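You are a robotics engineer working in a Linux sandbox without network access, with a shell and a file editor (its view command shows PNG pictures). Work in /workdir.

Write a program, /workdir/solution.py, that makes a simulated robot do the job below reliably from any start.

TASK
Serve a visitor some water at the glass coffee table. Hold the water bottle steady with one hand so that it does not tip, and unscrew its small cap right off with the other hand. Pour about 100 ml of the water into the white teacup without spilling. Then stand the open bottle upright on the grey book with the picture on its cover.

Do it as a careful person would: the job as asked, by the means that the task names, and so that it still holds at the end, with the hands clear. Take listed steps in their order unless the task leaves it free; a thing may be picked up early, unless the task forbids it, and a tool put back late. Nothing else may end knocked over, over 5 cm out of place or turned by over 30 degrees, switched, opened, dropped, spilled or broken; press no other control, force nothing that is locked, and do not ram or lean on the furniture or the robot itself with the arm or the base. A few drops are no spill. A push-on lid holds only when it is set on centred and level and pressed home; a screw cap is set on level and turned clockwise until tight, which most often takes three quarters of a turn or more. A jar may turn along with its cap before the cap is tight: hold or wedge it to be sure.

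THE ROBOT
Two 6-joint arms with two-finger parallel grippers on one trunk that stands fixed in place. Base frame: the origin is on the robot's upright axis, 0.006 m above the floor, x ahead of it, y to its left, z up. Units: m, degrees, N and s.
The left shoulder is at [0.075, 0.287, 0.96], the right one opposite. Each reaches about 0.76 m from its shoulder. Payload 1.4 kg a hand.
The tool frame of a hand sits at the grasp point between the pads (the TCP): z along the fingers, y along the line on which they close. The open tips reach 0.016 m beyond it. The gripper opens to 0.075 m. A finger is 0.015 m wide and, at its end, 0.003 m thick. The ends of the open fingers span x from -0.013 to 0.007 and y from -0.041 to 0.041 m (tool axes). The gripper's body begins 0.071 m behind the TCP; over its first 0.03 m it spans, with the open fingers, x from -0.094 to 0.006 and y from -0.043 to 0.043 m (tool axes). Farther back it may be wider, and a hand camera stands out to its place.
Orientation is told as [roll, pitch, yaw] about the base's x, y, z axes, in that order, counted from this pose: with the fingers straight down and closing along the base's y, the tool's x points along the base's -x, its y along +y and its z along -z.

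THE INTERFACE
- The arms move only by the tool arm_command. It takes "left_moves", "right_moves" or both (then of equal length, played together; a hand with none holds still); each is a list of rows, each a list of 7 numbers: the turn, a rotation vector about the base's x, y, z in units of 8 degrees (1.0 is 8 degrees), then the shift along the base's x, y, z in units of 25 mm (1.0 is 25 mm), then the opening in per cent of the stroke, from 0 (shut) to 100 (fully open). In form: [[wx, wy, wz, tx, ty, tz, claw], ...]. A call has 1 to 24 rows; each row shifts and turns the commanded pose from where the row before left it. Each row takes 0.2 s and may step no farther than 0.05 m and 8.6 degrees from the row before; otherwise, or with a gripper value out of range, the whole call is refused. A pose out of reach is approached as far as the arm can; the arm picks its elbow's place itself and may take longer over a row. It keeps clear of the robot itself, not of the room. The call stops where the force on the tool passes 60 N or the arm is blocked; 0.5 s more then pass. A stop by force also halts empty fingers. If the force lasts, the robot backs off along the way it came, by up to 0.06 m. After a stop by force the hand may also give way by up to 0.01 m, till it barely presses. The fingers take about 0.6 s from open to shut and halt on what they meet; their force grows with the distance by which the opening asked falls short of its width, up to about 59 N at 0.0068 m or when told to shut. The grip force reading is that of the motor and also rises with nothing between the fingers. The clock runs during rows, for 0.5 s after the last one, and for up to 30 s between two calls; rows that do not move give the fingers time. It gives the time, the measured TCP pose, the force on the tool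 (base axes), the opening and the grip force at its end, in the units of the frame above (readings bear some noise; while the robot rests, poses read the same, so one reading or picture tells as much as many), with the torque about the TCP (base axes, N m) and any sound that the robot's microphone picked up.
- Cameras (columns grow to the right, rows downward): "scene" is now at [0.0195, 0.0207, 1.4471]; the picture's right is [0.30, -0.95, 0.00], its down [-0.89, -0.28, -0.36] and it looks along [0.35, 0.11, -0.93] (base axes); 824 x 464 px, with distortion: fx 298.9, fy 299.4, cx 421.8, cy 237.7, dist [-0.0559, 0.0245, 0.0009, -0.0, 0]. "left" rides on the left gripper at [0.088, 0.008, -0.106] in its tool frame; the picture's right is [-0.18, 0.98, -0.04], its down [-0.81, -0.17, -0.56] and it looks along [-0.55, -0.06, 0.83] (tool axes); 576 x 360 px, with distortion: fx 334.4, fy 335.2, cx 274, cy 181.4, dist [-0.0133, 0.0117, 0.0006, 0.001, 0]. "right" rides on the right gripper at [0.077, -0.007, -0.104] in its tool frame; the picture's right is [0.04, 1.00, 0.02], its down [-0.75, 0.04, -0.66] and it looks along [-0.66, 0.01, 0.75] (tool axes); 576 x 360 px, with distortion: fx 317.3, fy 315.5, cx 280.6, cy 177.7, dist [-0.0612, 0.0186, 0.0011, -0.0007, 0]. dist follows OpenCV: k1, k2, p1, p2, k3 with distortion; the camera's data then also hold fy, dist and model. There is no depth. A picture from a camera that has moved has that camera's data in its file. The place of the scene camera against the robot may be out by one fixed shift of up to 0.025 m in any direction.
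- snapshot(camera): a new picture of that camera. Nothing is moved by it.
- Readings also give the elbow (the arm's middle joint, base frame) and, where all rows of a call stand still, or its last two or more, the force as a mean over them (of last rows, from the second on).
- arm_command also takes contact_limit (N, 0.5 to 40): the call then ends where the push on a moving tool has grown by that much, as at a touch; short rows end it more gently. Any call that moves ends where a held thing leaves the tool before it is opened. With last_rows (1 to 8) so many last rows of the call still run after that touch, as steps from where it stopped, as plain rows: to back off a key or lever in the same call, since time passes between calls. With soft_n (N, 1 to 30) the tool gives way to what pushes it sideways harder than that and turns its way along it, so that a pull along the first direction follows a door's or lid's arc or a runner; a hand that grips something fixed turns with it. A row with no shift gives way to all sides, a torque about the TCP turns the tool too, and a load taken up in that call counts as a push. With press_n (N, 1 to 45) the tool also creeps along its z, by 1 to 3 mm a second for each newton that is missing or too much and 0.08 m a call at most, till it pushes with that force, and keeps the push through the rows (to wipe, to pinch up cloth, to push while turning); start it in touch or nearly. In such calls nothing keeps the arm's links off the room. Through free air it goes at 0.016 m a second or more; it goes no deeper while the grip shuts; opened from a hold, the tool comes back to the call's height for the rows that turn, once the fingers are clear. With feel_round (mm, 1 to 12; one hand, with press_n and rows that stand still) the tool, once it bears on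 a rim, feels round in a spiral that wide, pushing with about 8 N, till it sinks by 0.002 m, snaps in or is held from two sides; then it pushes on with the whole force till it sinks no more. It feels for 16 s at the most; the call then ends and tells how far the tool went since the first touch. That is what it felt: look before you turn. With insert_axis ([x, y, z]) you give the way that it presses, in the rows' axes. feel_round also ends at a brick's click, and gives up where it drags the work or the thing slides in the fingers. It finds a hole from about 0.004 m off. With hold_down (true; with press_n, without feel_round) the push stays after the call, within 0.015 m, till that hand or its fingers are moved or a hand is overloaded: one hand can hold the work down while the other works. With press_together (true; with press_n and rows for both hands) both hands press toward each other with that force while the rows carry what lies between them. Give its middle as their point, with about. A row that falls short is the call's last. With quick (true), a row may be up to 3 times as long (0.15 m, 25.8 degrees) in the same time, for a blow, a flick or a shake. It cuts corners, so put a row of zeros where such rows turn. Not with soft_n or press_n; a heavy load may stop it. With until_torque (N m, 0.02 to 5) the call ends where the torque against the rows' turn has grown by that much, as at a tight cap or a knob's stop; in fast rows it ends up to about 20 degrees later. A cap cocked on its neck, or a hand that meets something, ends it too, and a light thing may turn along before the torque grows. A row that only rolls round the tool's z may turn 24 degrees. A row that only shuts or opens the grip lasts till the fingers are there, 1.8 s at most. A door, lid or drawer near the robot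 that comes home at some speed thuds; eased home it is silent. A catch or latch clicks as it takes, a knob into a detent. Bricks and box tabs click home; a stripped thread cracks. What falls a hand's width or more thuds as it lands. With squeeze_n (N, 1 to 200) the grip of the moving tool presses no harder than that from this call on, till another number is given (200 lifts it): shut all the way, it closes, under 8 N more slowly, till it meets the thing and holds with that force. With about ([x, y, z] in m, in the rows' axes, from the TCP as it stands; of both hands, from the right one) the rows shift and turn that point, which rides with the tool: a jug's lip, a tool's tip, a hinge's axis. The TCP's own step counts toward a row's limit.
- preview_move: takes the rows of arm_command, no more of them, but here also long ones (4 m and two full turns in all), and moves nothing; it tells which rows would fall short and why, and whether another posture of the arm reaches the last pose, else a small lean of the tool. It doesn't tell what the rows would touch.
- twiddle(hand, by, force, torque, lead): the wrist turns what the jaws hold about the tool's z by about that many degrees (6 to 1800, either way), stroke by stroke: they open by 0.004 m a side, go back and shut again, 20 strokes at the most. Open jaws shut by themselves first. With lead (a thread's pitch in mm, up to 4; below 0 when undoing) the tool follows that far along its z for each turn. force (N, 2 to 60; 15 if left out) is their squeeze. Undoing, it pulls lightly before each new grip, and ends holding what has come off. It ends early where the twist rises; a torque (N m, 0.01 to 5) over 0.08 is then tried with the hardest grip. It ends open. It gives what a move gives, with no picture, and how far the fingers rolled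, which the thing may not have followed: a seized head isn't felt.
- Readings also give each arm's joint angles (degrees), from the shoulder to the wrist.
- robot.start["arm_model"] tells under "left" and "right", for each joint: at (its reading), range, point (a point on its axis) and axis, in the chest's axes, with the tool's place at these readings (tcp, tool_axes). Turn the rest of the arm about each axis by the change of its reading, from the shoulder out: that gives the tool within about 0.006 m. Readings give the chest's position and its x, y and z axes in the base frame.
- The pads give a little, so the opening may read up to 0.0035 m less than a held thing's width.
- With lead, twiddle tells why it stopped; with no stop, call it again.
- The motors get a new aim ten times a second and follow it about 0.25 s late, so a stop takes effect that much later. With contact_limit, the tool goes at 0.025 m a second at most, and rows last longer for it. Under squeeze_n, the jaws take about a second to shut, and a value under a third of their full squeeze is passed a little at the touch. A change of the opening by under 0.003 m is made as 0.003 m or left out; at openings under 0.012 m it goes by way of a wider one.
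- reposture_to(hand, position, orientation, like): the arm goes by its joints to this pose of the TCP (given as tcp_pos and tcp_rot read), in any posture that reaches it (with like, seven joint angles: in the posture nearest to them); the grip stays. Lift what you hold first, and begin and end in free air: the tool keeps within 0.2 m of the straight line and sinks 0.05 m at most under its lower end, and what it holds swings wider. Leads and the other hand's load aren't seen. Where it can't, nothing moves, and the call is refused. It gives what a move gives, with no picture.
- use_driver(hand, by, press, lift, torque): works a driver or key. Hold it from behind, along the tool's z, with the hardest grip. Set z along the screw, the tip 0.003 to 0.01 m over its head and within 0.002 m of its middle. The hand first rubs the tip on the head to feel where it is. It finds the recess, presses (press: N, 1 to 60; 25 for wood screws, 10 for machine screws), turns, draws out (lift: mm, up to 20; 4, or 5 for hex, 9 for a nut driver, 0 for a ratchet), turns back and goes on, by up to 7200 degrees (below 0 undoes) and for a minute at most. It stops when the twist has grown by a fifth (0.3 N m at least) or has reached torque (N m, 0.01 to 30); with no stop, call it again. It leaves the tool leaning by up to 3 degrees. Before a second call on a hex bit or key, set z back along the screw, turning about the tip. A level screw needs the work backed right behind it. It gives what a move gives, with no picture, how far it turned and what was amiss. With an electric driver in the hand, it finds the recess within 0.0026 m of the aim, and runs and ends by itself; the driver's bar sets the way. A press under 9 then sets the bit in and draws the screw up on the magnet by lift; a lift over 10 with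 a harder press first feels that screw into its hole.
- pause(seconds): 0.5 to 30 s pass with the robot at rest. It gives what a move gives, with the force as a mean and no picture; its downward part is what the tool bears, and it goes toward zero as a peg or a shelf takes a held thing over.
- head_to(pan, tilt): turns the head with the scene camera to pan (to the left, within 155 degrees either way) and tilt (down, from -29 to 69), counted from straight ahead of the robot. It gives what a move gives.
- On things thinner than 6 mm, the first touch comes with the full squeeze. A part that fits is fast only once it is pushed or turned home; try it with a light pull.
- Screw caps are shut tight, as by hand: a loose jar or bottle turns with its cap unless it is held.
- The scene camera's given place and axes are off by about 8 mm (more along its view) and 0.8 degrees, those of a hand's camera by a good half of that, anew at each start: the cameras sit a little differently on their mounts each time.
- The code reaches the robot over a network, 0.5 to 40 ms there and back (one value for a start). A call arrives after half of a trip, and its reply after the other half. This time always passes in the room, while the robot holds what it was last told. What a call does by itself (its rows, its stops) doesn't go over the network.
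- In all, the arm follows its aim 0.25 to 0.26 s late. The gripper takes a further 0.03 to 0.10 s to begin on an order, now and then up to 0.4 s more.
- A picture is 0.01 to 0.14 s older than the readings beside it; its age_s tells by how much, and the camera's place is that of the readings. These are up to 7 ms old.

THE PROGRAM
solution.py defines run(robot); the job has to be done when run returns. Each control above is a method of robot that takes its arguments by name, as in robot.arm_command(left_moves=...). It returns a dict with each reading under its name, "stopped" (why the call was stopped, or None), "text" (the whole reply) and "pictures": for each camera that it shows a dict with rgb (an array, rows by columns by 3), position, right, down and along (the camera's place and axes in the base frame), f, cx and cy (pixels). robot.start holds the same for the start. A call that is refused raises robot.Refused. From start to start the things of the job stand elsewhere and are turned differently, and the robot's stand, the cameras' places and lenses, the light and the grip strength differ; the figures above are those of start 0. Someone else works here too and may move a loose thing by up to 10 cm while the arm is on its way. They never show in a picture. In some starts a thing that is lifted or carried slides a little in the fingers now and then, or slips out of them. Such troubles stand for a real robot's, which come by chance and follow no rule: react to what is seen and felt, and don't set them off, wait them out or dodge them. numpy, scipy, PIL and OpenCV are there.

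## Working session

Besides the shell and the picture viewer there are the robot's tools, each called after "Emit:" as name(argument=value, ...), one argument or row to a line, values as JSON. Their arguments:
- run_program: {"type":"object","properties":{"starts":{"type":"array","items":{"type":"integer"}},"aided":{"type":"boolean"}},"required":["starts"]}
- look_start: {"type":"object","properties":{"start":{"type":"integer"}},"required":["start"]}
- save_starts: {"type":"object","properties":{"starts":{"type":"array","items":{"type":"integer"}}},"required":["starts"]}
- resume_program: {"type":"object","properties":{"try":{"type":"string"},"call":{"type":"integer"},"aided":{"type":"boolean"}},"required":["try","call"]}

Start 0 reads:
clock: 0.0
left_tcp_pos: [0.3314, 0.0432, 0.8116]
left_tcp_rot: [0.1, -0.3, -0.2]
left_contact_force: [-1.5, 0.5, -0.5]
left_torque: [-0.03, -0.06, -0.02]
left_finger_gap: 0.075
left_grasp_force: 0.1
left_joint angles: [39.3, 37.9, 0.0, 93.3, 48.7, 90.3, 39.1]
left_elbow: [0.201, 0.1848, 1.1681]
right_tcp_pos: [0.3376, -0.2948, 0.7779]
right_tcp_rot: [0.4, -0.4, 0.0]
right_contact_force: [-0.6, 0.4, 0.5]
right_torque: [0.0, 0.03, 0.03]
right_finger_gap: 0.075
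right_grasp_force: 0.0
right_joint angles: [0.7, 27.0, 0.0, 121.2, 31.4, 89.6, 0.7]
right_elbow: [0.2002, -0.298, 1.1949]
chest position: [-0.0001, -0.0, 0.9601]
chest axes: [[1.0, -0.0001, 0.0], [0.0001, 1.0, 0.0], [0.0, 0.0, 1.0]]
head pan, tilt: [17.6, 68.8]
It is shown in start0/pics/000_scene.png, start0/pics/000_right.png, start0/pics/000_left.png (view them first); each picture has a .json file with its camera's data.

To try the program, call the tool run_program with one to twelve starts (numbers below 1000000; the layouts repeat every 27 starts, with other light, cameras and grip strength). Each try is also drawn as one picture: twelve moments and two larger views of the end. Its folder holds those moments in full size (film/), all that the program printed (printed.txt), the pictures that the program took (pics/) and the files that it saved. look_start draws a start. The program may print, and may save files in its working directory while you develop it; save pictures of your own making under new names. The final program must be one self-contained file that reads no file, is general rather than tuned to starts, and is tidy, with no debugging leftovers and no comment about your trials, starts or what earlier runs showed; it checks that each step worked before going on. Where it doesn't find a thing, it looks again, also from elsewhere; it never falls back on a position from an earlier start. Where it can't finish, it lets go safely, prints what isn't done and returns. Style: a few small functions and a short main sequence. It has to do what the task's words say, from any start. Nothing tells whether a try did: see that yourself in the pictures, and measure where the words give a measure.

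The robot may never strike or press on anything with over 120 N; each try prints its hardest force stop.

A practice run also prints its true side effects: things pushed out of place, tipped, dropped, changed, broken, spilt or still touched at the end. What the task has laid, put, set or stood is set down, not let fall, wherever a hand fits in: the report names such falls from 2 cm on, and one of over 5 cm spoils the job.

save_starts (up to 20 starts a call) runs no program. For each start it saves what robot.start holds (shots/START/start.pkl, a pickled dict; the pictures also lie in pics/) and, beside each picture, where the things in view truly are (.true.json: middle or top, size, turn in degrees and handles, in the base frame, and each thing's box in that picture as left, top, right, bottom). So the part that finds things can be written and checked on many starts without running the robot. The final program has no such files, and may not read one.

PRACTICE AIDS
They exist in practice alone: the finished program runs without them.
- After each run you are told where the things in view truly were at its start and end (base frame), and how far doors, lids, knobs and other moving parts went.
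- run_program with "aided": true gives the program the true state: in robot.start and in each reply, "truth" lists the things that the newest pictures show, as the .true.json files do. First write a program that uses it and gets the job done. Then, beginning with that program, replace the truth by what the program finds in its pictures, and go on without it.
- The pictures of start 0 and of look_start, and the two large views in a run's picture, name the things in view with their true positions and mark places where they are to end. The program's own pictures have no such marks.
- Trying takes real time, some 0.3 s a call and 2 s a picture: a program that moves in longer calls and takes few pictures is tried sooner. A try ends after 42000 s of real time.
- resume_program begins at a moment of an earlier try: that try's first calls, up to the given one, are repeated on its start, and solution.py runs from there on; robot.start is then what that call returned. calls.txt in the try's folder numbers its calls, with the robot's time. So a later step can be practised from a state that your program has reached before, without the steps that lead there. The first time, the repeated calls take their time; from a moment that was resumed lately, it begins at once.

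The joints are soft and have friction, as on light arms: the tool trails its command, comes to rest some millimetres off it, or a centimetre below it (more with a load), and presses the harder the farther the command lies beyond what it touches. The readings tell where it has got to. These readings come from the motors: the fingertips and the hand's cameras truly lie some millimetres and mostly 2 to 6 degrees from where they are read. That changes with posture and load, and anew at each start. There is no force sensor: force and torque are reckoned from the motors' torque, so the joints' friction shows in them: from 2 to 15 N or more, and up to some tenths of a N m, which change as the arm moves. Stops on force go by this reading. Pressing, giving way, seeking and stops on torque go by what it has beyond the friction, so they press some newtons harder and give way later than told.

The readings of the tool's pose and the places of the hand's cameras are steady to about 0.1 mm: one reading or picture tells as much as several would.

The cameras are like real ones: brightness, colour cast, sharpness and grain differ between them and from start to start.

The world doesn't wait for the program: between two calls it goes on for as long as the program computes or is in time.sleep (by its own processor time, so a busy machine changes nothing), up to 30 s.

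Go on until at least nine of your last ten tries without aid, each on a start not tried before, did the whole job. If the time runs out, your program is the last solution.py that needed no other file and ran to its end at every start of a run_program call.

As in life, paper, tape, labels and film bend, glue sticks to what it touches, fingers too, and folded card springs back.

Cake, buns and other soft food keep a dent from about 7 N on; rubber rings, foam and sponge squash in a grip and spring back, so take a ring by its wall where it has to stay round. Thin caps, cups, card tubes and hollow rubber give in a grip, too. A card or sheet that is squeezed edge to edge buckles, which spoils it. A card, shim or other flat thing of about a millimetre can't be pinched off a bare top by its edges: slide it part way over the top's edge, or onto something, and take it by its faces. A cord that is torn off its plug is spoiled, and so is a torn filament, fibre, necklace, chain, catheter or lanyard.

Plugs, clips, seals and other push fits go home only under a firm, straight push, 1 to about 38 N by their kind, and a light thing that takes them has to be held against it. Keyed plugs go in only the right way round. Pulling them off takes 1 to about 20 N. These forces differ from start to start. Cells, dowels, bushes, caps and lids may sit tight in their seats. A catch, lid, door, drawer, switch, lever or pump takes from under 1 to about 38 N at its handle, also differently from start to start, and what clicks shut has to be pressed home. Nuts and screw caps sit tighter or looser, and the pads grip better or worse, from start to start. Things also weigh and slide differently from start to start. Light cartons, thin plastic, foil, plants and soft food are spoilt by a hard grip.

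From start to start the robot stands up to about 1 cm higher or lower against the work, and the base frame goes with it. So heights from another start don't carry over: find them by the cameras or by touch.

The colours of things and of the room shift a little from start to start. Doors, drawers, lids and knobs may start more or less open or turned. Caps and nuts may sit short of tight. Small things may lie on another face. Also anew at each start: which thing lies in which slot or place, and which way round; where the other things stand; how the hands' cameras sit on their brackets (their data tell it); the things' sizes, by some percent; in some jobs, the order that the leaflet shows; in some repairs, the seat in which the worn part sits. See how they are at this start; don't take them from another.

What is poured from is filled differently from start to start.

```bash
cd /workdir; ls -laR . | head -50; cat start0/pics/*.json; python3 -V; nproc; free -g
```

```text
.:
total 16
drwxr-xr-x  4 agent agent 4096 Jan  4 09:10 .
drwxr-xr-x 22 root  root  4096 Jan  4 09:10 ..
drwxr-xr-x  2 agent agent 4096 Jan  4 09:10 pics
drwxr-xr-x  3 agent agent 4096 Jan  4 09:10 start0

./pics:
total 8
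drwxr-xr-x 2 agent agent 4096 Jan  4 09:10 .
drwxr-xr-x 4 agent agent 4096 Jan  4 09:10 ..

./start0:
total 12
drwxr-xr-x 3 agent agent 4096 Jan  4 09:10 .
drwxr-xr-x 4 agent agent 4096 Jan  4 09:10 ..
drwxr-xr-x 2 agent agent 4096 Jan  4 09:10 pics

./start0/pics:
total 1132
drwxr-xr-x 2 agent agent   4096 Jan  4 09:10 .
drwxr-xr-x 3 agent agent   4096 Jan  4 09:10 ..
-rw-r--r-- 1 agent agent    275 Jan  1  1970 000_left.json
-rw-r--r-- 1 agent agent 283419 Jan  1  1970 000_left.png
-rw-r--r-- 1 agent agent    278 Jan  1  1970 000_right.json
-rw-r--r-- 1 agent agent 320882 Jan  1  1970 000_right.png
-rw-r--r-- 1 agent agent    273 Jan  1  1970 000_scene.json
-rw-r--r-- 1 agent agent 526613 Jan  1  1970 000_scene.png
{"position": [0.2431, 0.0523, 0.9169], "right": [0.1792, 0.9829, 0.0438], "down": [0.8091, -0.1725, 0.5619], "along": [0.5598, -0.0652, -0.826], "f": 334.4, "cx": 274.0, "cy": 181.4, "fy": 335.2, "dist": [-0.0133, 0.0117, 0.0006, 0.001, 0], "model": "radial", "age_s": 0.038}{"position": [0.2604, -0.3033, 0.8814], "right": [-0.0366, 0.9992, -0.0177], "down": [0.7431, 0.0391, 0.668], "along": [0.6681, 0.0114, -0.7439], "f": 317.3, "cx": 280.6, "cy": 177.7, "fy": 315.5, "dist": [-0.0612, 0.0186, 0.0011, -0.0007, 0], "model": "radial", "age_s": 0.017}{"position": [0.0195, 0.0207, 1.4471], "right": [0.3018, -0.9534, 0.0], "down": [-0.8886, -0.2813, -0.3624], "along": [0.3455, 0.1094, -0.932], "f": 298.9, "cx": 421.8, "cy": 237.7, "fy": 299.4, "dist": [-0.0559, 0.0245, 0.0009, -0.0, 0], "model": "radial", "age_s": 0.047}Python 3.13.15
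2
               total        used        free      shared  buff/cache   available
Mem:               3           0           3           0           0           3
Swap:              0           0           0
```

View /workdir/start0/pics/000_scene.png

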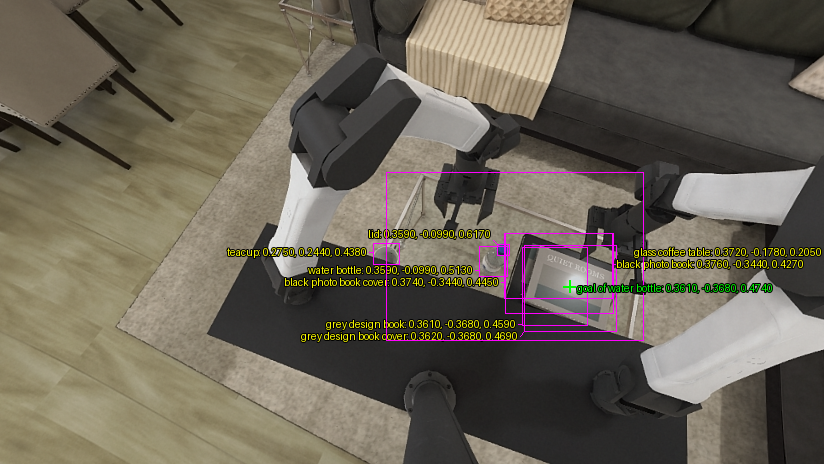

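View /workdir/start0/pics/000_right.png

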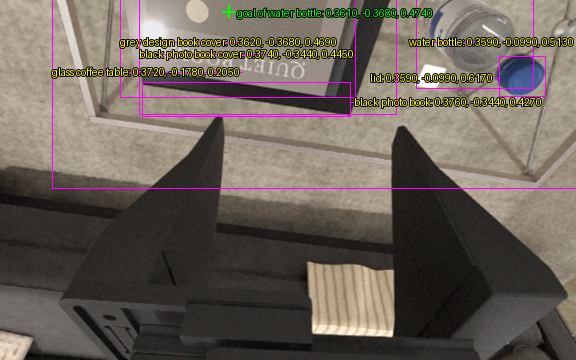

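View /workdir/start0/pics/000_left.png

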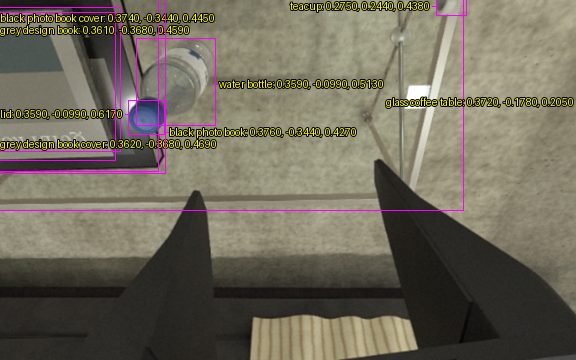

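Emit:
save_starts(
  starts=[0,1,2,3,4,5,6,7,8,9,10,11,12,13,14,15,16,17,18,19],
)

```text
shots/0: start.pkl, pics/000_scene.true.json, pics/000_right.true.json, pics/000_left.true.json
shots/1: start.pkl, pics/000_scene.true.json, pics/000_right.true.json, pics/000_left.true.json
shots/2: start.pkl, pics/000_scene.true.json, pics/000_right.true.json, pics/000_left.true.json
shots/3: start.pkl, pics/000_scene.true.json, pics/000_right.true.json, pics/000_left.true.json
shots/4: start.pkl, pics/000_scene.true.json, pics/000_right.true.json, pics/000_left.true.json
shots/5: start.pkl, pics/000_scene.true.json, pics/000_right.true.json, pics/000_left.true.json
shots/6: start.pkl, pics/000_scene.true.json, pics/000_right.true.json, pics/000_left.true.json
shots/7: start.pkl, pics/000_scene.true.json, pics/000_right.true.json, pics/000_left.true.json
shots/8: start.pkl, pics/000_scene.true.json, pics/000_right.true.json, pics/000_left.true.json
shots/9: start.pkl, pics/000_scene.true.json, pics/000_right.true.json, pics/000_left.true.json
shots/10: start.pkl, pics/000_scene.true.json, pics/000_right.true.json, pics/000_left.true.json
shots/11: start.pkl, pics/000_scene.true.json, pics/000_right.true.json, pics/000_left.true.json
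shots/12: start.pkl, pics/000_scene.true.json, pics/000_right.true.json, pics/000_left.true.json
shots/13: start.pkl, pics/000_scene.true.json, pics/000_right.true.json, pics/000_left.true.json
shots/14: start.pkl, pics/000_scene.true.json, pics/000_right.true.json, pics/000_left.true.json
shots/15: start.pkl, pics/000_scene.true.json, pics/000_right.true.json, pics/000_left.true.json
shots/16: start.pkl, pics/000_scene.true.json, pics/000_right.true.json, pics/000_left.true.json
shots/17: start.pkl, pics/000_scene.true.json, pics/000_right.true.json, pics/000_left.true.json
shots/18: start.pkl, pics/000_scene.true.json, pics/000_right.true.json, pics/000_left.true.json
shots/19: start.pkl, pics/000_scene.true.json, pics/000_right.true.json, pics/000_left.true.json
```

```bash
cd /workdir; ls -R shots/0; cat shots/0/pics/000_scene.true.json; echo; python3 -c "
import pickle
d=pickle.load(open('shots/0/start.pkl','rb'))
for k,v in d.items():
    if k=='pictures':
        for c,p in v.items():
            print(c,{a:(b if a!='rgb' else b.shape) for a,b in p.items()})
    else: print(k,':',v)
"; pip list 2>/dev/null
```

```text
shots/0:
pics
start.pkl

shots/0/pics:
000_left.json
000_left.png
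000_left.true.json
000_right.json
000_right.png
000_right.true.json
000_scene.json
000_scene.png
000_scene.true.json
{"time_s": 0.0, "things": [{"name": "water bottle", "centre": [0.359, -0.099, 0.513], "size": [0.064, 0.064, 0.213], "yaw": 45.0, "tilt": 0, "foot_top_z": [0.407, 0.62], "box": [479, 246, 507, 276]}, {"name": "teacup", "centre": [0.275, 0.244, 0.438], "size": [0.112, 0.086, 0.062], "yaw": -9.0, "tilt": 0, "foot_top_z": [0.407, 0.469], "handles": [[0.327, 0.236, 0.447]], "box": [373, 243, 399, 264]}, {"name": "grey design book", "centre": [0.361, -0.368, 0.459], "size": [0.265, 0.205, 0.024], "yaw": -94.0, "tilt": 0, "foot_top_z": [0.447, 0.471], "box": [522, 247, 587, 325]}, {"name": "lid", "centre": [0.359, -0.099, 0.617], "size": [0.032, 0.032, 0.013], "yaw": 45.0, "tilt": 0, "foot_top_z": [0.61, 0.623], "box": [497, 244, 509, 255]}, {"name": "grey design book cover", "centre": [0.362, -0.368, 0.469], "handles": [[0.461, -0.376, 0.469]], "moves": "turns", "axis": [-0.07, -1.0, 0.0], "pivot": [0.261, -0.361, 0.469], "now": -0.0, "shut_open": [0.0, 175.0], "box": [524, 245, 616, 331]}, {"name": "black photo book cover", "centre": [0.374, -0.344, 0.445], "handles": [[0.251, -0.335, 0.445]], "moves": "turns", "axis": [0.07, 1.0, 0.0], "pivot": [0.5, -0.353, 0.445], "now": -0.0, "shut_open": [0.0, 175.0], "box": [505, 233, 613, 313]}, {"name": "black photo book", "centre": [0.376, -0.344, 0.427], "size": [0.32, 0.255, 0.04], "yaw": 86.0, "tilt": 0, "foot_top_z": [0.407, 0.447], "box": [504, 233, 612, 298]}, {"name": "glass coffee table", "centre": [0.372, -0.178, 0.205], "size": [0.917, 0.523, 0.403], "yaw": -94.0, "tilt": 0, "foot_top_z": [0.004, 0.407], "box": [386, 172, 643, 340]}]}
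stopped : None
text : clock: 0.0
left_tcp_pos: [0.3314, 0.0432, 0.8116]
left_tcp_rot: [0.1, -0.3, -0.2]
left_contact_force: [-1.5, 0.5, -0.5]
left_torque: [-0.03, -0.06, -0.02]
left_finger_gap: 0.075
left_grasp_force: 0.1
left_joint angles: [39.3, 37.9, 0.0, 93.3, 48.7, 90.3, 39.1]
left_elbow: [0.201, 0.1848, 1.1681]
right_tcp_pos: [0.3376, -0.2948, 0.7779]
right_tcp_rot: [0.4, -0.4, 0.0]
right_contact_force: [-0.6, 0.4, 0.5]
right_torque: [0.0, 0.03, 0.03]
right_finger_gap: 0.075
right_grasp_force: 0.0
right_joint angles: [0.7, 27.0, 0.0, 121.2, 31.4, 89.6, 0.7]
right_elbow: [0.2002, -0.298, 1.1949]
chest position: [-0.0001, -0.0, 0.9601]
chest axes: [[1.0, -0.0001, 0.0], [0.0001, 1.0, 0.0], [0.0, 0.0, 1.0]]
head pan, tilt: [17.6, 68.8]
clock : 0.0
left_tcp_pos : [0.3314, 0.0432, 0.8116]
left_tcp_rot : [0.1, -0.3, -0.2]
left_contact_force : [-1.5, 0.5, -0.5]
left_torque : [-0.03, -0.06, -0.02]
left_finger_gap : 0.075
left_grasp_force : 0.1
left_joint angles : [39.3, 37.9, 0.0, 93.3, 48.7, 90.3, 39.1]
left_elbow : [0.201, 0.1848, 1.1681]
right_tcp_pos : [0.3376, -0.2948, 0.7779]
right_tcp_rot : [0.4, -0.4, 0.0]
right_contact_force : [-0.6, 0.4, 0.5]
right_torque : [0.0, 0.03, 0.03]
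right_finger_gap : 0.075
right_grasp_force : 0.0
right_joint angles : [0.7, 27.0, 0.0, 121.2, 31.4, 89.6, 0.7]
right_elbow : [0.2002, -0.298, 1.1949]
chest position : [-0.0001, -0.0, 0.9601]
chest axes : [[1.0, -0.0001, 0.0], [0.0001, 1.0, 0.0], [0.0, 0.0, 1.0]]
head pan, tilt : [17.6, 68.8]
scene {'position': array([0.0195, 0.0207, 1.4471]), 'right': array([ 0.3018, -0.9534,  0.    ]), 'down': array([-0.8886, -0.2813, -0.3624]), 'along': array([ 0.3455,  0.1094, -0.932 ]), 'f': 298.9, 'cx': 421.8, 'cy': 237.7, 'fy': 299.4, 'dist': array([-0.0559,  0.0245,  0.0009, -0.    ,  0.    ]), 'model': 'radial', 'age_s': 0.047, 'rgb': (464, 824, 3)}
right {'position': array([ 0.2604, -0.3033,  0.8814]), 'right': array([-0.0366,  0.9992, -0.0177]), 'down': array([0.7431, 0.0391, 0.668 ]), 'along': array([ 0.6681,  0.0114, -0.7439]), 'f': 317.3, 'cx': 280.6, 'cy': 177.7, 'fy': 315.5, 'dist': array([-0.0612,  0.0186,  0.0011, -0.0007,  0.    ]), 'model': 'radial', 'age_s': 0.017, 'rgb': (360, 576, 3)}
left {'position': array([0.2431, 0.0523, 0.9169]), 'right': array([0.1792, 0.9829, 0.0438]), 'down': array([ 0.8091, -0.1725,  0.5619]), 'along': array([ 0.5598, -0.0652, -0.826 ]), 'f': 334.4, 'cx': 274.0, 'cy': 181.4, 'fy': 335.2, 'dist': array([-0.0133,  0.0117,  0.0006,  0.001 ,  0.    ]), 'model': 'radial', 'age_s': 0.038, 'rgb': (360, 576, 3)}
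arm_model : {'left': {'at': [39.26, 37.9, 0.0, 93.31, 48.66, 90.28, 39.06], 'range': [[-148.0, 173.0], [-88.0, 118.0], [0.0, 0.0], [2.0, 175.0], [-88.0, 88.0], [2.0, 178.0], [-118.0, 118.0]], 'point': [[0.06, 0.3, -0.0409], [0.0755, 0.2873, 0.0], [0.0755, 0.2873, 0.0], [0.201, 0.1847, 0.2083], [0.3743, 0.043, 0.0921], [0.4051, 0.0179, 0.0182], [0.3747, 0.043, -0.0172]], 'axis': [[0.0, 0.0, -1.0], [0.6329, 0.7743, 0.0], [0.0, 0.0, 0.0], [0.6329, 0.7743, 0.0], [0.6329, 0.7743, 0.0], [0.7743, -0.6329, 0.0024], [-0.0049, -0.0022, 1.0]], 'slides': [False, False, False, False, False, False, False], 'tcp': [0.3313, 0.0434, -0.1484], 'tool_axes': [[-1.0, 0.0036, -0.0049], [0.0036, 1.0, 0.0022], [0.0049, 0.0022, -1.0]]}, 'right': {'at': [0.71, 27.01, 0.0, 121.2, 31.42, 89.62, 0.75], 'range': [[-148.0, 173.0], [-88.0, 118.0], [0.0, 0.0], [2.0, 175.0], [-88.0, 88.0], [2.0, 178.0], [-118.0, 118.0]], 'point': [[0.06, -0.3, -0.0409], [0.08, -0.2997, 0.0], [0.08, -0.2997, 0.0], [0.1999, -0.2982, 0.2352], [0.3799, -0.296, 0.0586], [0.4199, -0.2955, -0.0152], [0.3806, -0.2958, -0.0507]], 'axis': [[0.0, 0.0, 1.0], [-0.0124, 0.9999, 0.0], [0.0, 0.0, 0.0], [-0.0124, 0.9999, 0.0], [-0.0124, 0.9999, 0.0], [-0.9999, -0.0124, -0.0066], [0.0065, 0.0067, -1.0]], 'slides': [False, False, False, False, False, False, False], 'tcp': [0.3375, -0.2949, -0.182], 'tool_axes': [[-1.0, 0.0007, -0.0065], [0.0006, 1.0, 0.0067], [0.0065, 0.0067, -1.0]]}}
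```

Emit:
save_starts(
  starts=[20,21,22,23,24,25,26,27,28,29,30,31,32,33,34,35,36,37,38,39],
)

```text
shots/20: start.pkl, pics/000_scene.true.json, pics/000_right.true.json, pics/000_left.true.json
shots/21: start.pkl, pics/000_scene.true.json, pics/000_right.true.json, pics/000_left.true.json
shots/22: start.pkl, pics/000_scene.true.json, pics/000_right.true.json, pics/000_left.true.json
shots/23: start.pkl, pics/000_scene.true.json, pics/000_right.true.json, pics/000_left.true.json
shots/24: start.pkl, pics/000_scene.true.json, pics/000_right.true.json, pics/000_left.true.json
shots/25: start.pkl, pics/000_scene.true.json, pics/000_right.true.json, pics/000_left.true.json
shots/26: start.pkl, pics/000_scene.true.json, pics/000_right.true.json, pics/000_left.true.json
shots/27: start.pkl, pics/000_scene.true.json, pics/000_right.true.json, pics/000_left.true.json
shots/28: start.pkl, pics/000_scene.true.json, pics/000_right.true.json, pics/000_left.true.json
shots/29: start.pkl, pics/000_scene.true.json, pics/000_right.true.json, pics/000_left.true.json
shots/30: start.pkl, pics/000_scene.true.json, pics/000_right.true.json, pics/000_left.true.json
shots/31: start.pkl, pics/000_scene.true.json, pics/000_right.true.json, pics/000_left.true.json
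shots/32: start.pkl, pics/000_scene.true.json, pics/000_right.true.json, pics/000_left.true.json
shots/33: start.pkl, pics/000_scene.true.json, pics/000_right.true.json, pics/000_left.true.json
shots/34: start.pkl, pics/000_scene.true.json, pics/000_right.true.json, pics/000_left.true.json
shots/35: start.pkl, pics/000_scene.true.json, pics/000_right.true.json, pics/000_left.true.json
shots/36: start.pkl, pics/000_scene.true.json, pics/000_right.true.json, pics/000_left.true.json
shots/37: start.pkl, pics/000_scene.true.json, pics/000_right.true.json, pics/000_left.true.json
shots/38: start.pkl, pics/000_scene.true.json, pics/000_right.true.json, pics/000_left.true.json
shots/39: start.pkl, pics/000_scene.true.json, pics/000_right.true.json, pics/000_left.true.json
```

```bash
cd /workdir; mkdir -p v; python3 -c "
import pickle,cv2,numpy as np
for k in range(3):
  ims=[]
  for s in range(9*k,9*k+9):
    d=pickle.load(open(f'shots/{s}/start.pkl','rb'))
    im=d['pictures']['scene']['rgb'][60:420,200:760,::-1].copy()
    cv2.putText(im,str(s),(5,25),0,0.8,(0,255,255),2)
    ims.append(im)
  cv2.imwrite(f'v/m{k}.png',np.vstack([np.hstack(ims[i*3:i*3+3]) for i in range(3)]))
"
```

```text
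(no output)
```

View /workdir/v/m0.png

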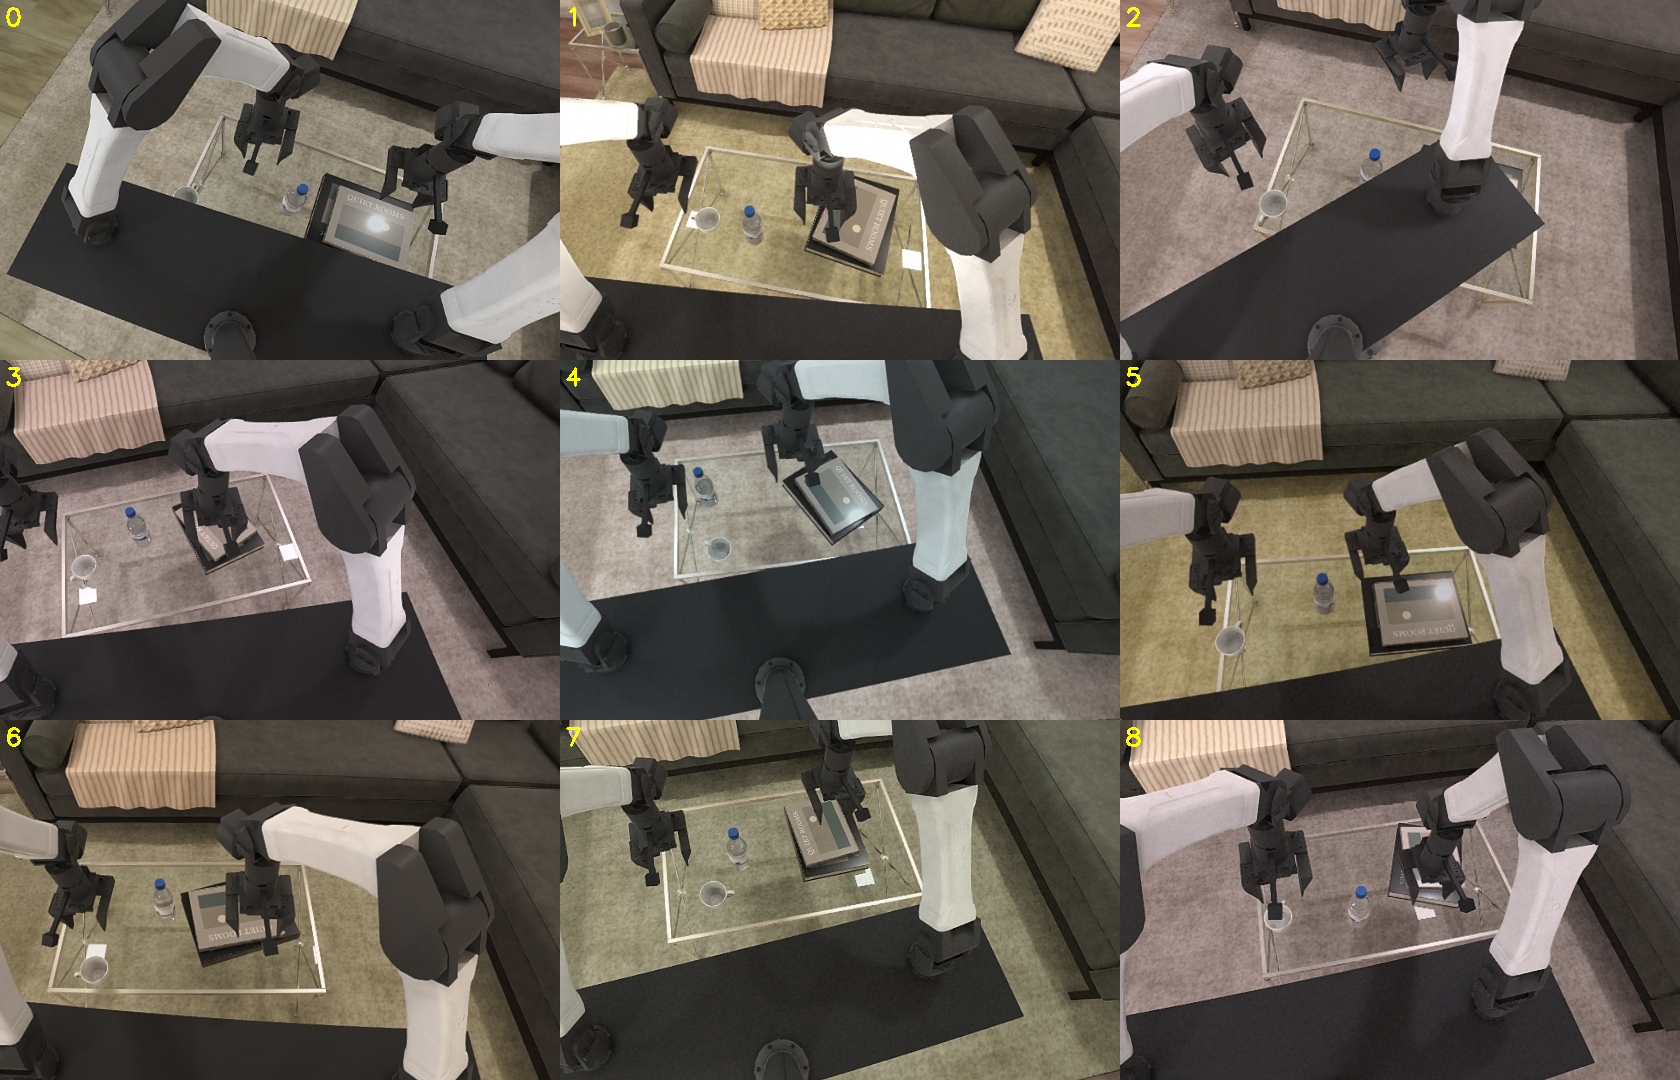

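View /workdir/v/m1.png

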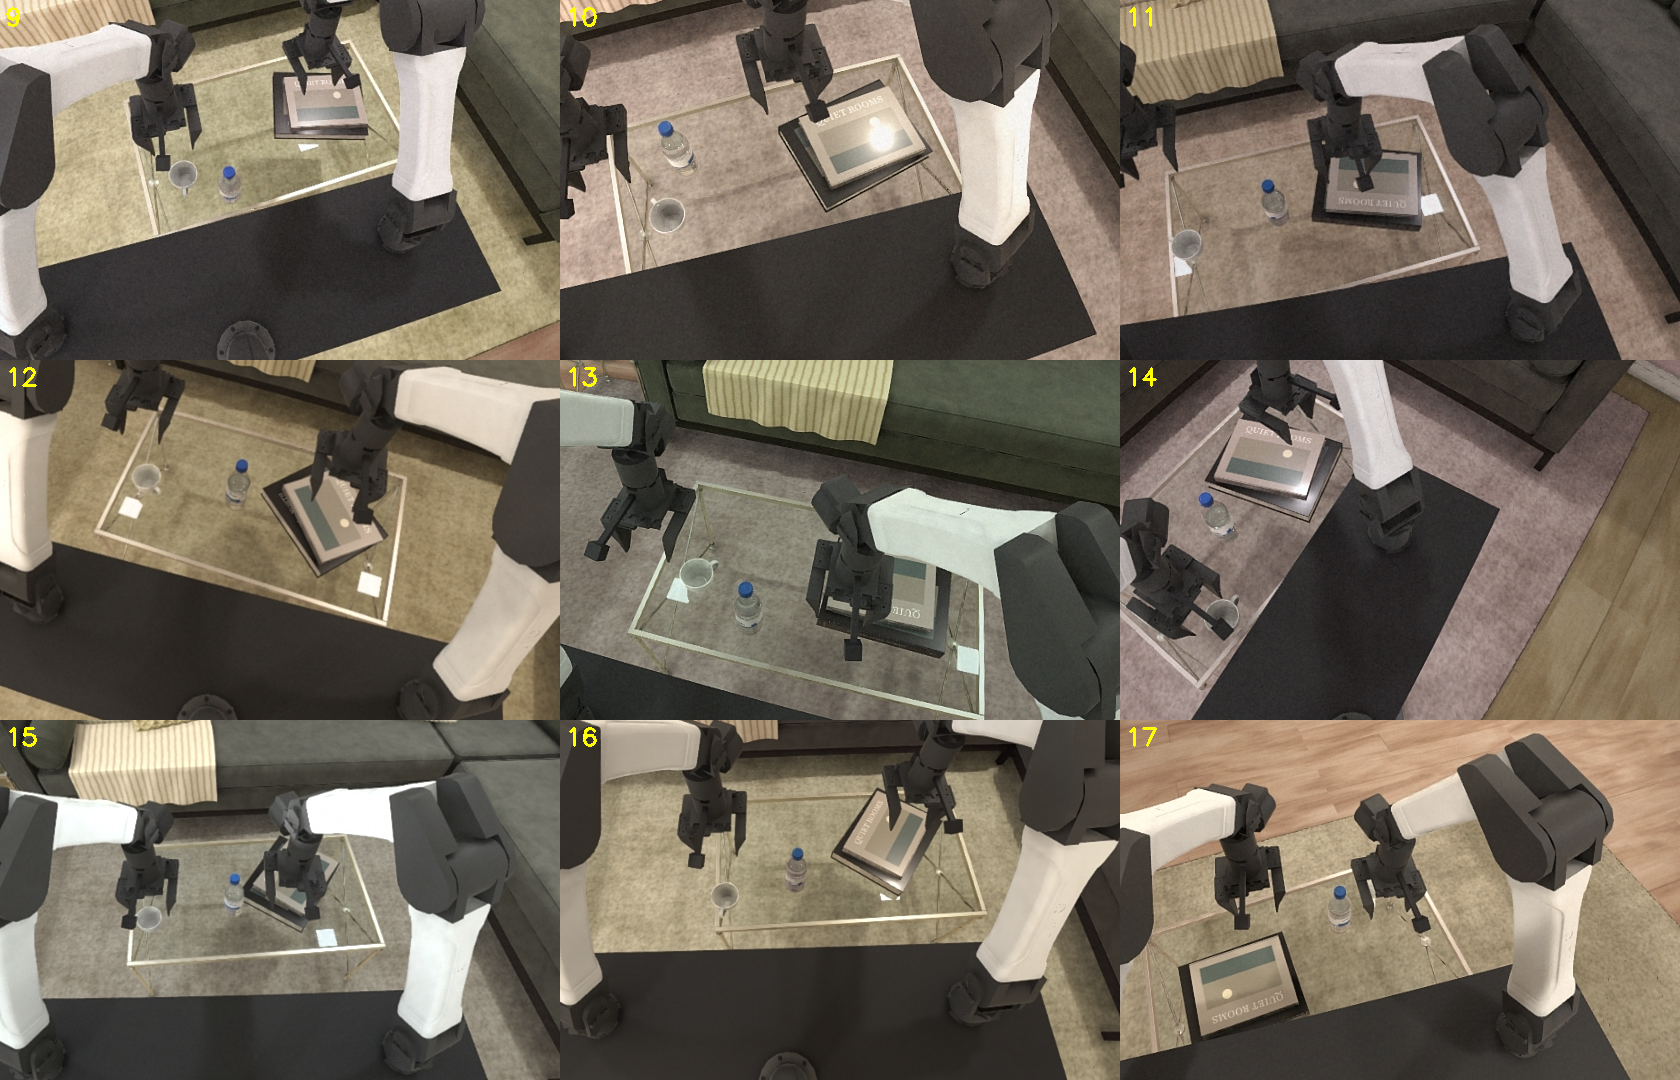

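View /workdir/v/m2.png

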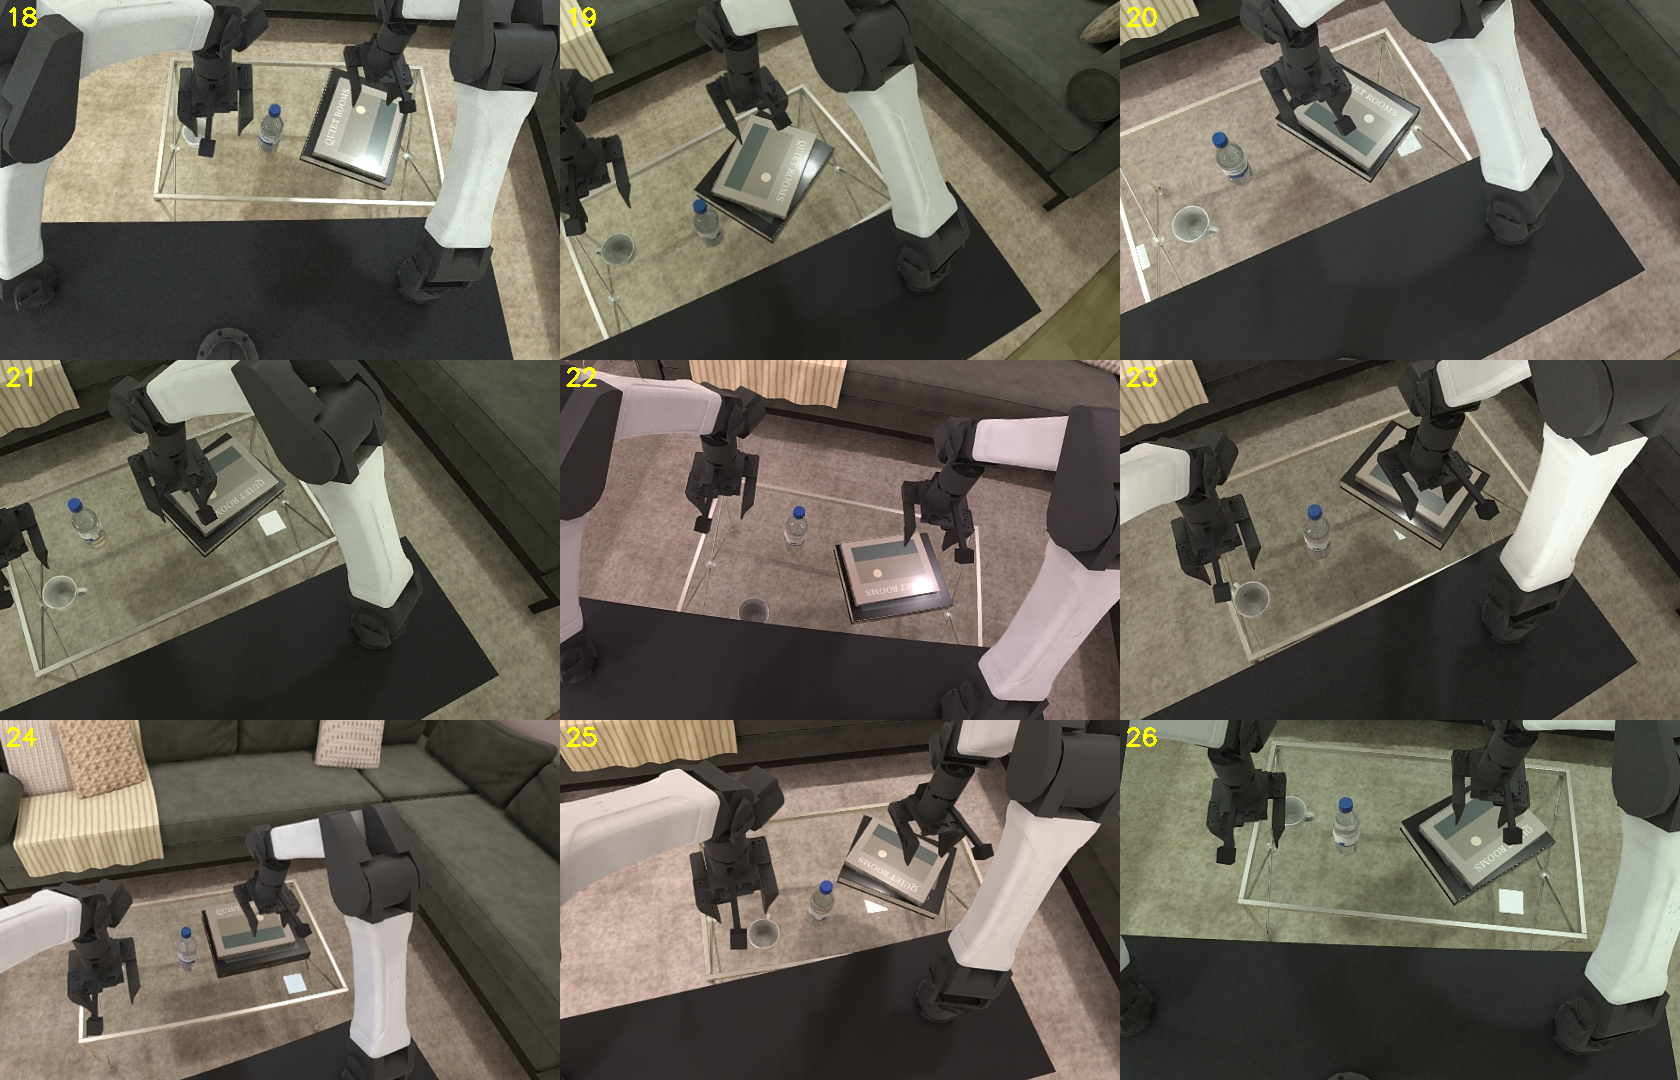

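Emit:
look_start(
  start=2,
)

```text
clock: 0.0
left_tcp_pos: [0.3348, -0.0004, 0.8312]
left_tcp_rot: [-0.1, -0.6, -0.2]
left_contact_force: [-0.3, 0.2, -0.7]
left_torque: [0.02, -0.05, -0.01]
left_finger_gap: 0.075
left_grasp_force: 0.0
left_joint angles: [43.4, 42.4, 0.0, 80.6, 56.6, 90.4, 43.3]
left_elbow: [0.2041, 0.1642, 1.155]
right_tcp_pos: [0.3397, -0.45, 0.7926]
right_tcp_rot: [-0.5, -0.2, -0.1]
right_contact_force: [-0.1, 0.0, -0.3]
right_torque: [-0.03, 0.05, 0.01]
right_finger_gap: 0.075
right_grasp_force: 0.0
right_joint angles: [-24.7, 30.8, 0.0, 110.5, 38.3, 90.3, -24.6]
right_elbow: [0.201, -0.365, 1.187]
chest position: [0.0001, 0.0, 0.96]
chest axes: [[1.0, 0.0, 0.0], [0.0, 1.0, 0.0], [0.0, 0.0, 1.0]]
head pan, tilt: [-31.1, 68.8]
pictures: runs/003_start2/pics/000_scene.png, runs/003_start2/pics/000_right.png, runs/003_start2/pics/000_left.png
```

```bash
cd /workdir; cat > km.py <<'E'
import pickle,numpy as np
from scipy.spatial.transform import Rotation as Ro
np.set_printoptions(precision=4,suppress=True,linewidth=150)
def chain(m,q):
    R=np.eye(3);t=np.zeros(3);out=[]
    for a,p,ax,qi in zip(m['at'],m['point'],m['axis'],q):
        p=np.array(p);ax=np.array(ax)
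        out.append((R@p+t,R@ax))
        if np.linalg.norm(ax)>0:
            r=Ro.from_rotvec(ax/np.linalg.norm(ax)*np.radians(qi-a)).as_matrix()
            t=t+R@(p-r@p);R=R@r
    return out,R@np.array(m['tcp'])+t,R@np.array(m['tool_axes']).T
for s in [0,2,5,14]:
    d=pickle.load(open(f'shots/{s}/start.pkl','rb'))
    for h in ['left','right']:
        o,p,R=chain(d['arm_model'][h],[0,0,0,90,0,90,0])
        print(s,h,[ (a.round(4).tolist()) for a,b in o],p)
        if s==0: print([b.round(3).tolist() for a,b in o]);print(R)
E
python3 km.py
```

```text
0 left [[0.06, 0.3, -0.0409], [0.08, 0.3, 0.0], [0.08, 0.3, 0.0], [0.08, 0.3, 0.2639], [0.325, 0.2999, 0.324], [0.3989, 0.3, 0.3636], [0.4343, 0.3, 0.3241]] [0.5653 0.2999 0.28  ]
[[0.0, 0.0, -1.0], [0.0, 1.0, 0.0], [0.0, 0.0, 0.0], [0.0, 1.0, -0.0], [0.0, 1.0, -0.0], [-0.0, 0.0, 1.0], [-1.0, 0.0, -0.0]]
[[ 0.0001  0.0001  1.    ]
 [ 0.0001  1.     -0.0001]
 [-1.      0.0001  0.0001]]
0 right [[0.06, -0.3, -0.0409], [0.08, -0.2999, -0.0], [0.08, -0.2999, -0.0], [0.08, -0.2999, 0.264], [0.325, -0.3, 0.324], [0.399, -0.3, 0.3635], [0.4343, -0.3, 0.324]] [ 0.5653 -0.3     0.28  ]
[[0.0, 0.0, 1.0], [-0.0, 1.0, 0.0], [0.0, 0.0, 0.0], [-0.0, 1.0, -0.0], [-0.0, 1.0, -0.0], [0.0, 0.0, -1.0], [1.0, -0.0, 0.0]]
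[[ 0.0001  0.      1.    ]
 [ 0.      1.     -0.    ]
 [-1.     -0.      0.0001]]
2 left [[0.06, 0.3, -0.0409], [0.08, 0.3, 0.0], [0.08, 0.3, 0.0], [0.08, 0.3, 0.264], [0.3251, 0.3, 0.324], [0.3991, 0.3, 0.3634], [0.4344, 0.3, 0.3239]] [0.5653 0.3    0.28  ]
2 right [[0.06, -0.3, -0.0409], [0.08, -0.2999, 0.0], [0.08, -0.2999, 0.0], [0.08, -0.3, 0.264], [0.325, -0.3, 0.3241], [0.399, -0.3, 0.3635], [0.4343, -0.3001, 0.324]] [ 0.5654 -0.3     0.28  ]
5 left [[0.06, 0.3, -0.0409], [0.08, 0.3, 0.0], [0.08, 0.3, 0.0], [0.08, 0.3, 0.264], [0.325, 0.3, 0.324], [0.399, 0.3, 0.3636], [0.4343, 0.3, 0.324]] [0.5653 0.3    0.2801]
5 right [[0.06, -0.3, -0.0409], [0.08, -0.3, 0.0], [0.08, -0.3, 0.0], [0.0801, -0.2999, 0.264], [0.325, -0.2999, 0.324], [0.399, -0.3, 0.3634], [0.4343, -0.2999, 0.3239]] [ 0.5653 -0.3     0.2799]
14 left [[0.06, 0.3, -0.0409], [0.08, 0.3, 0.0], [0.08, 0.3, 0.0], [0.08, 0.3, 0.264], [0.3249, 0.3, 0.324], [0.399, 0.3, 0.3635], [0.4343, 0.3, 0.3241]] [0.5653 0.3    0.2801]
14 right [[0.06, -0.3, -0.0409], [0.08, -0.3, 0.0], [0.08, -0.3, 0.0], [0.08, -0.3, 0.264], [0.325, -0.3, 0.3239], [0.3989, -0.3, 0.3635], [0.4343, -0.3, 0.324]] [ 0.5652 -0.2999  0.28  ]
```

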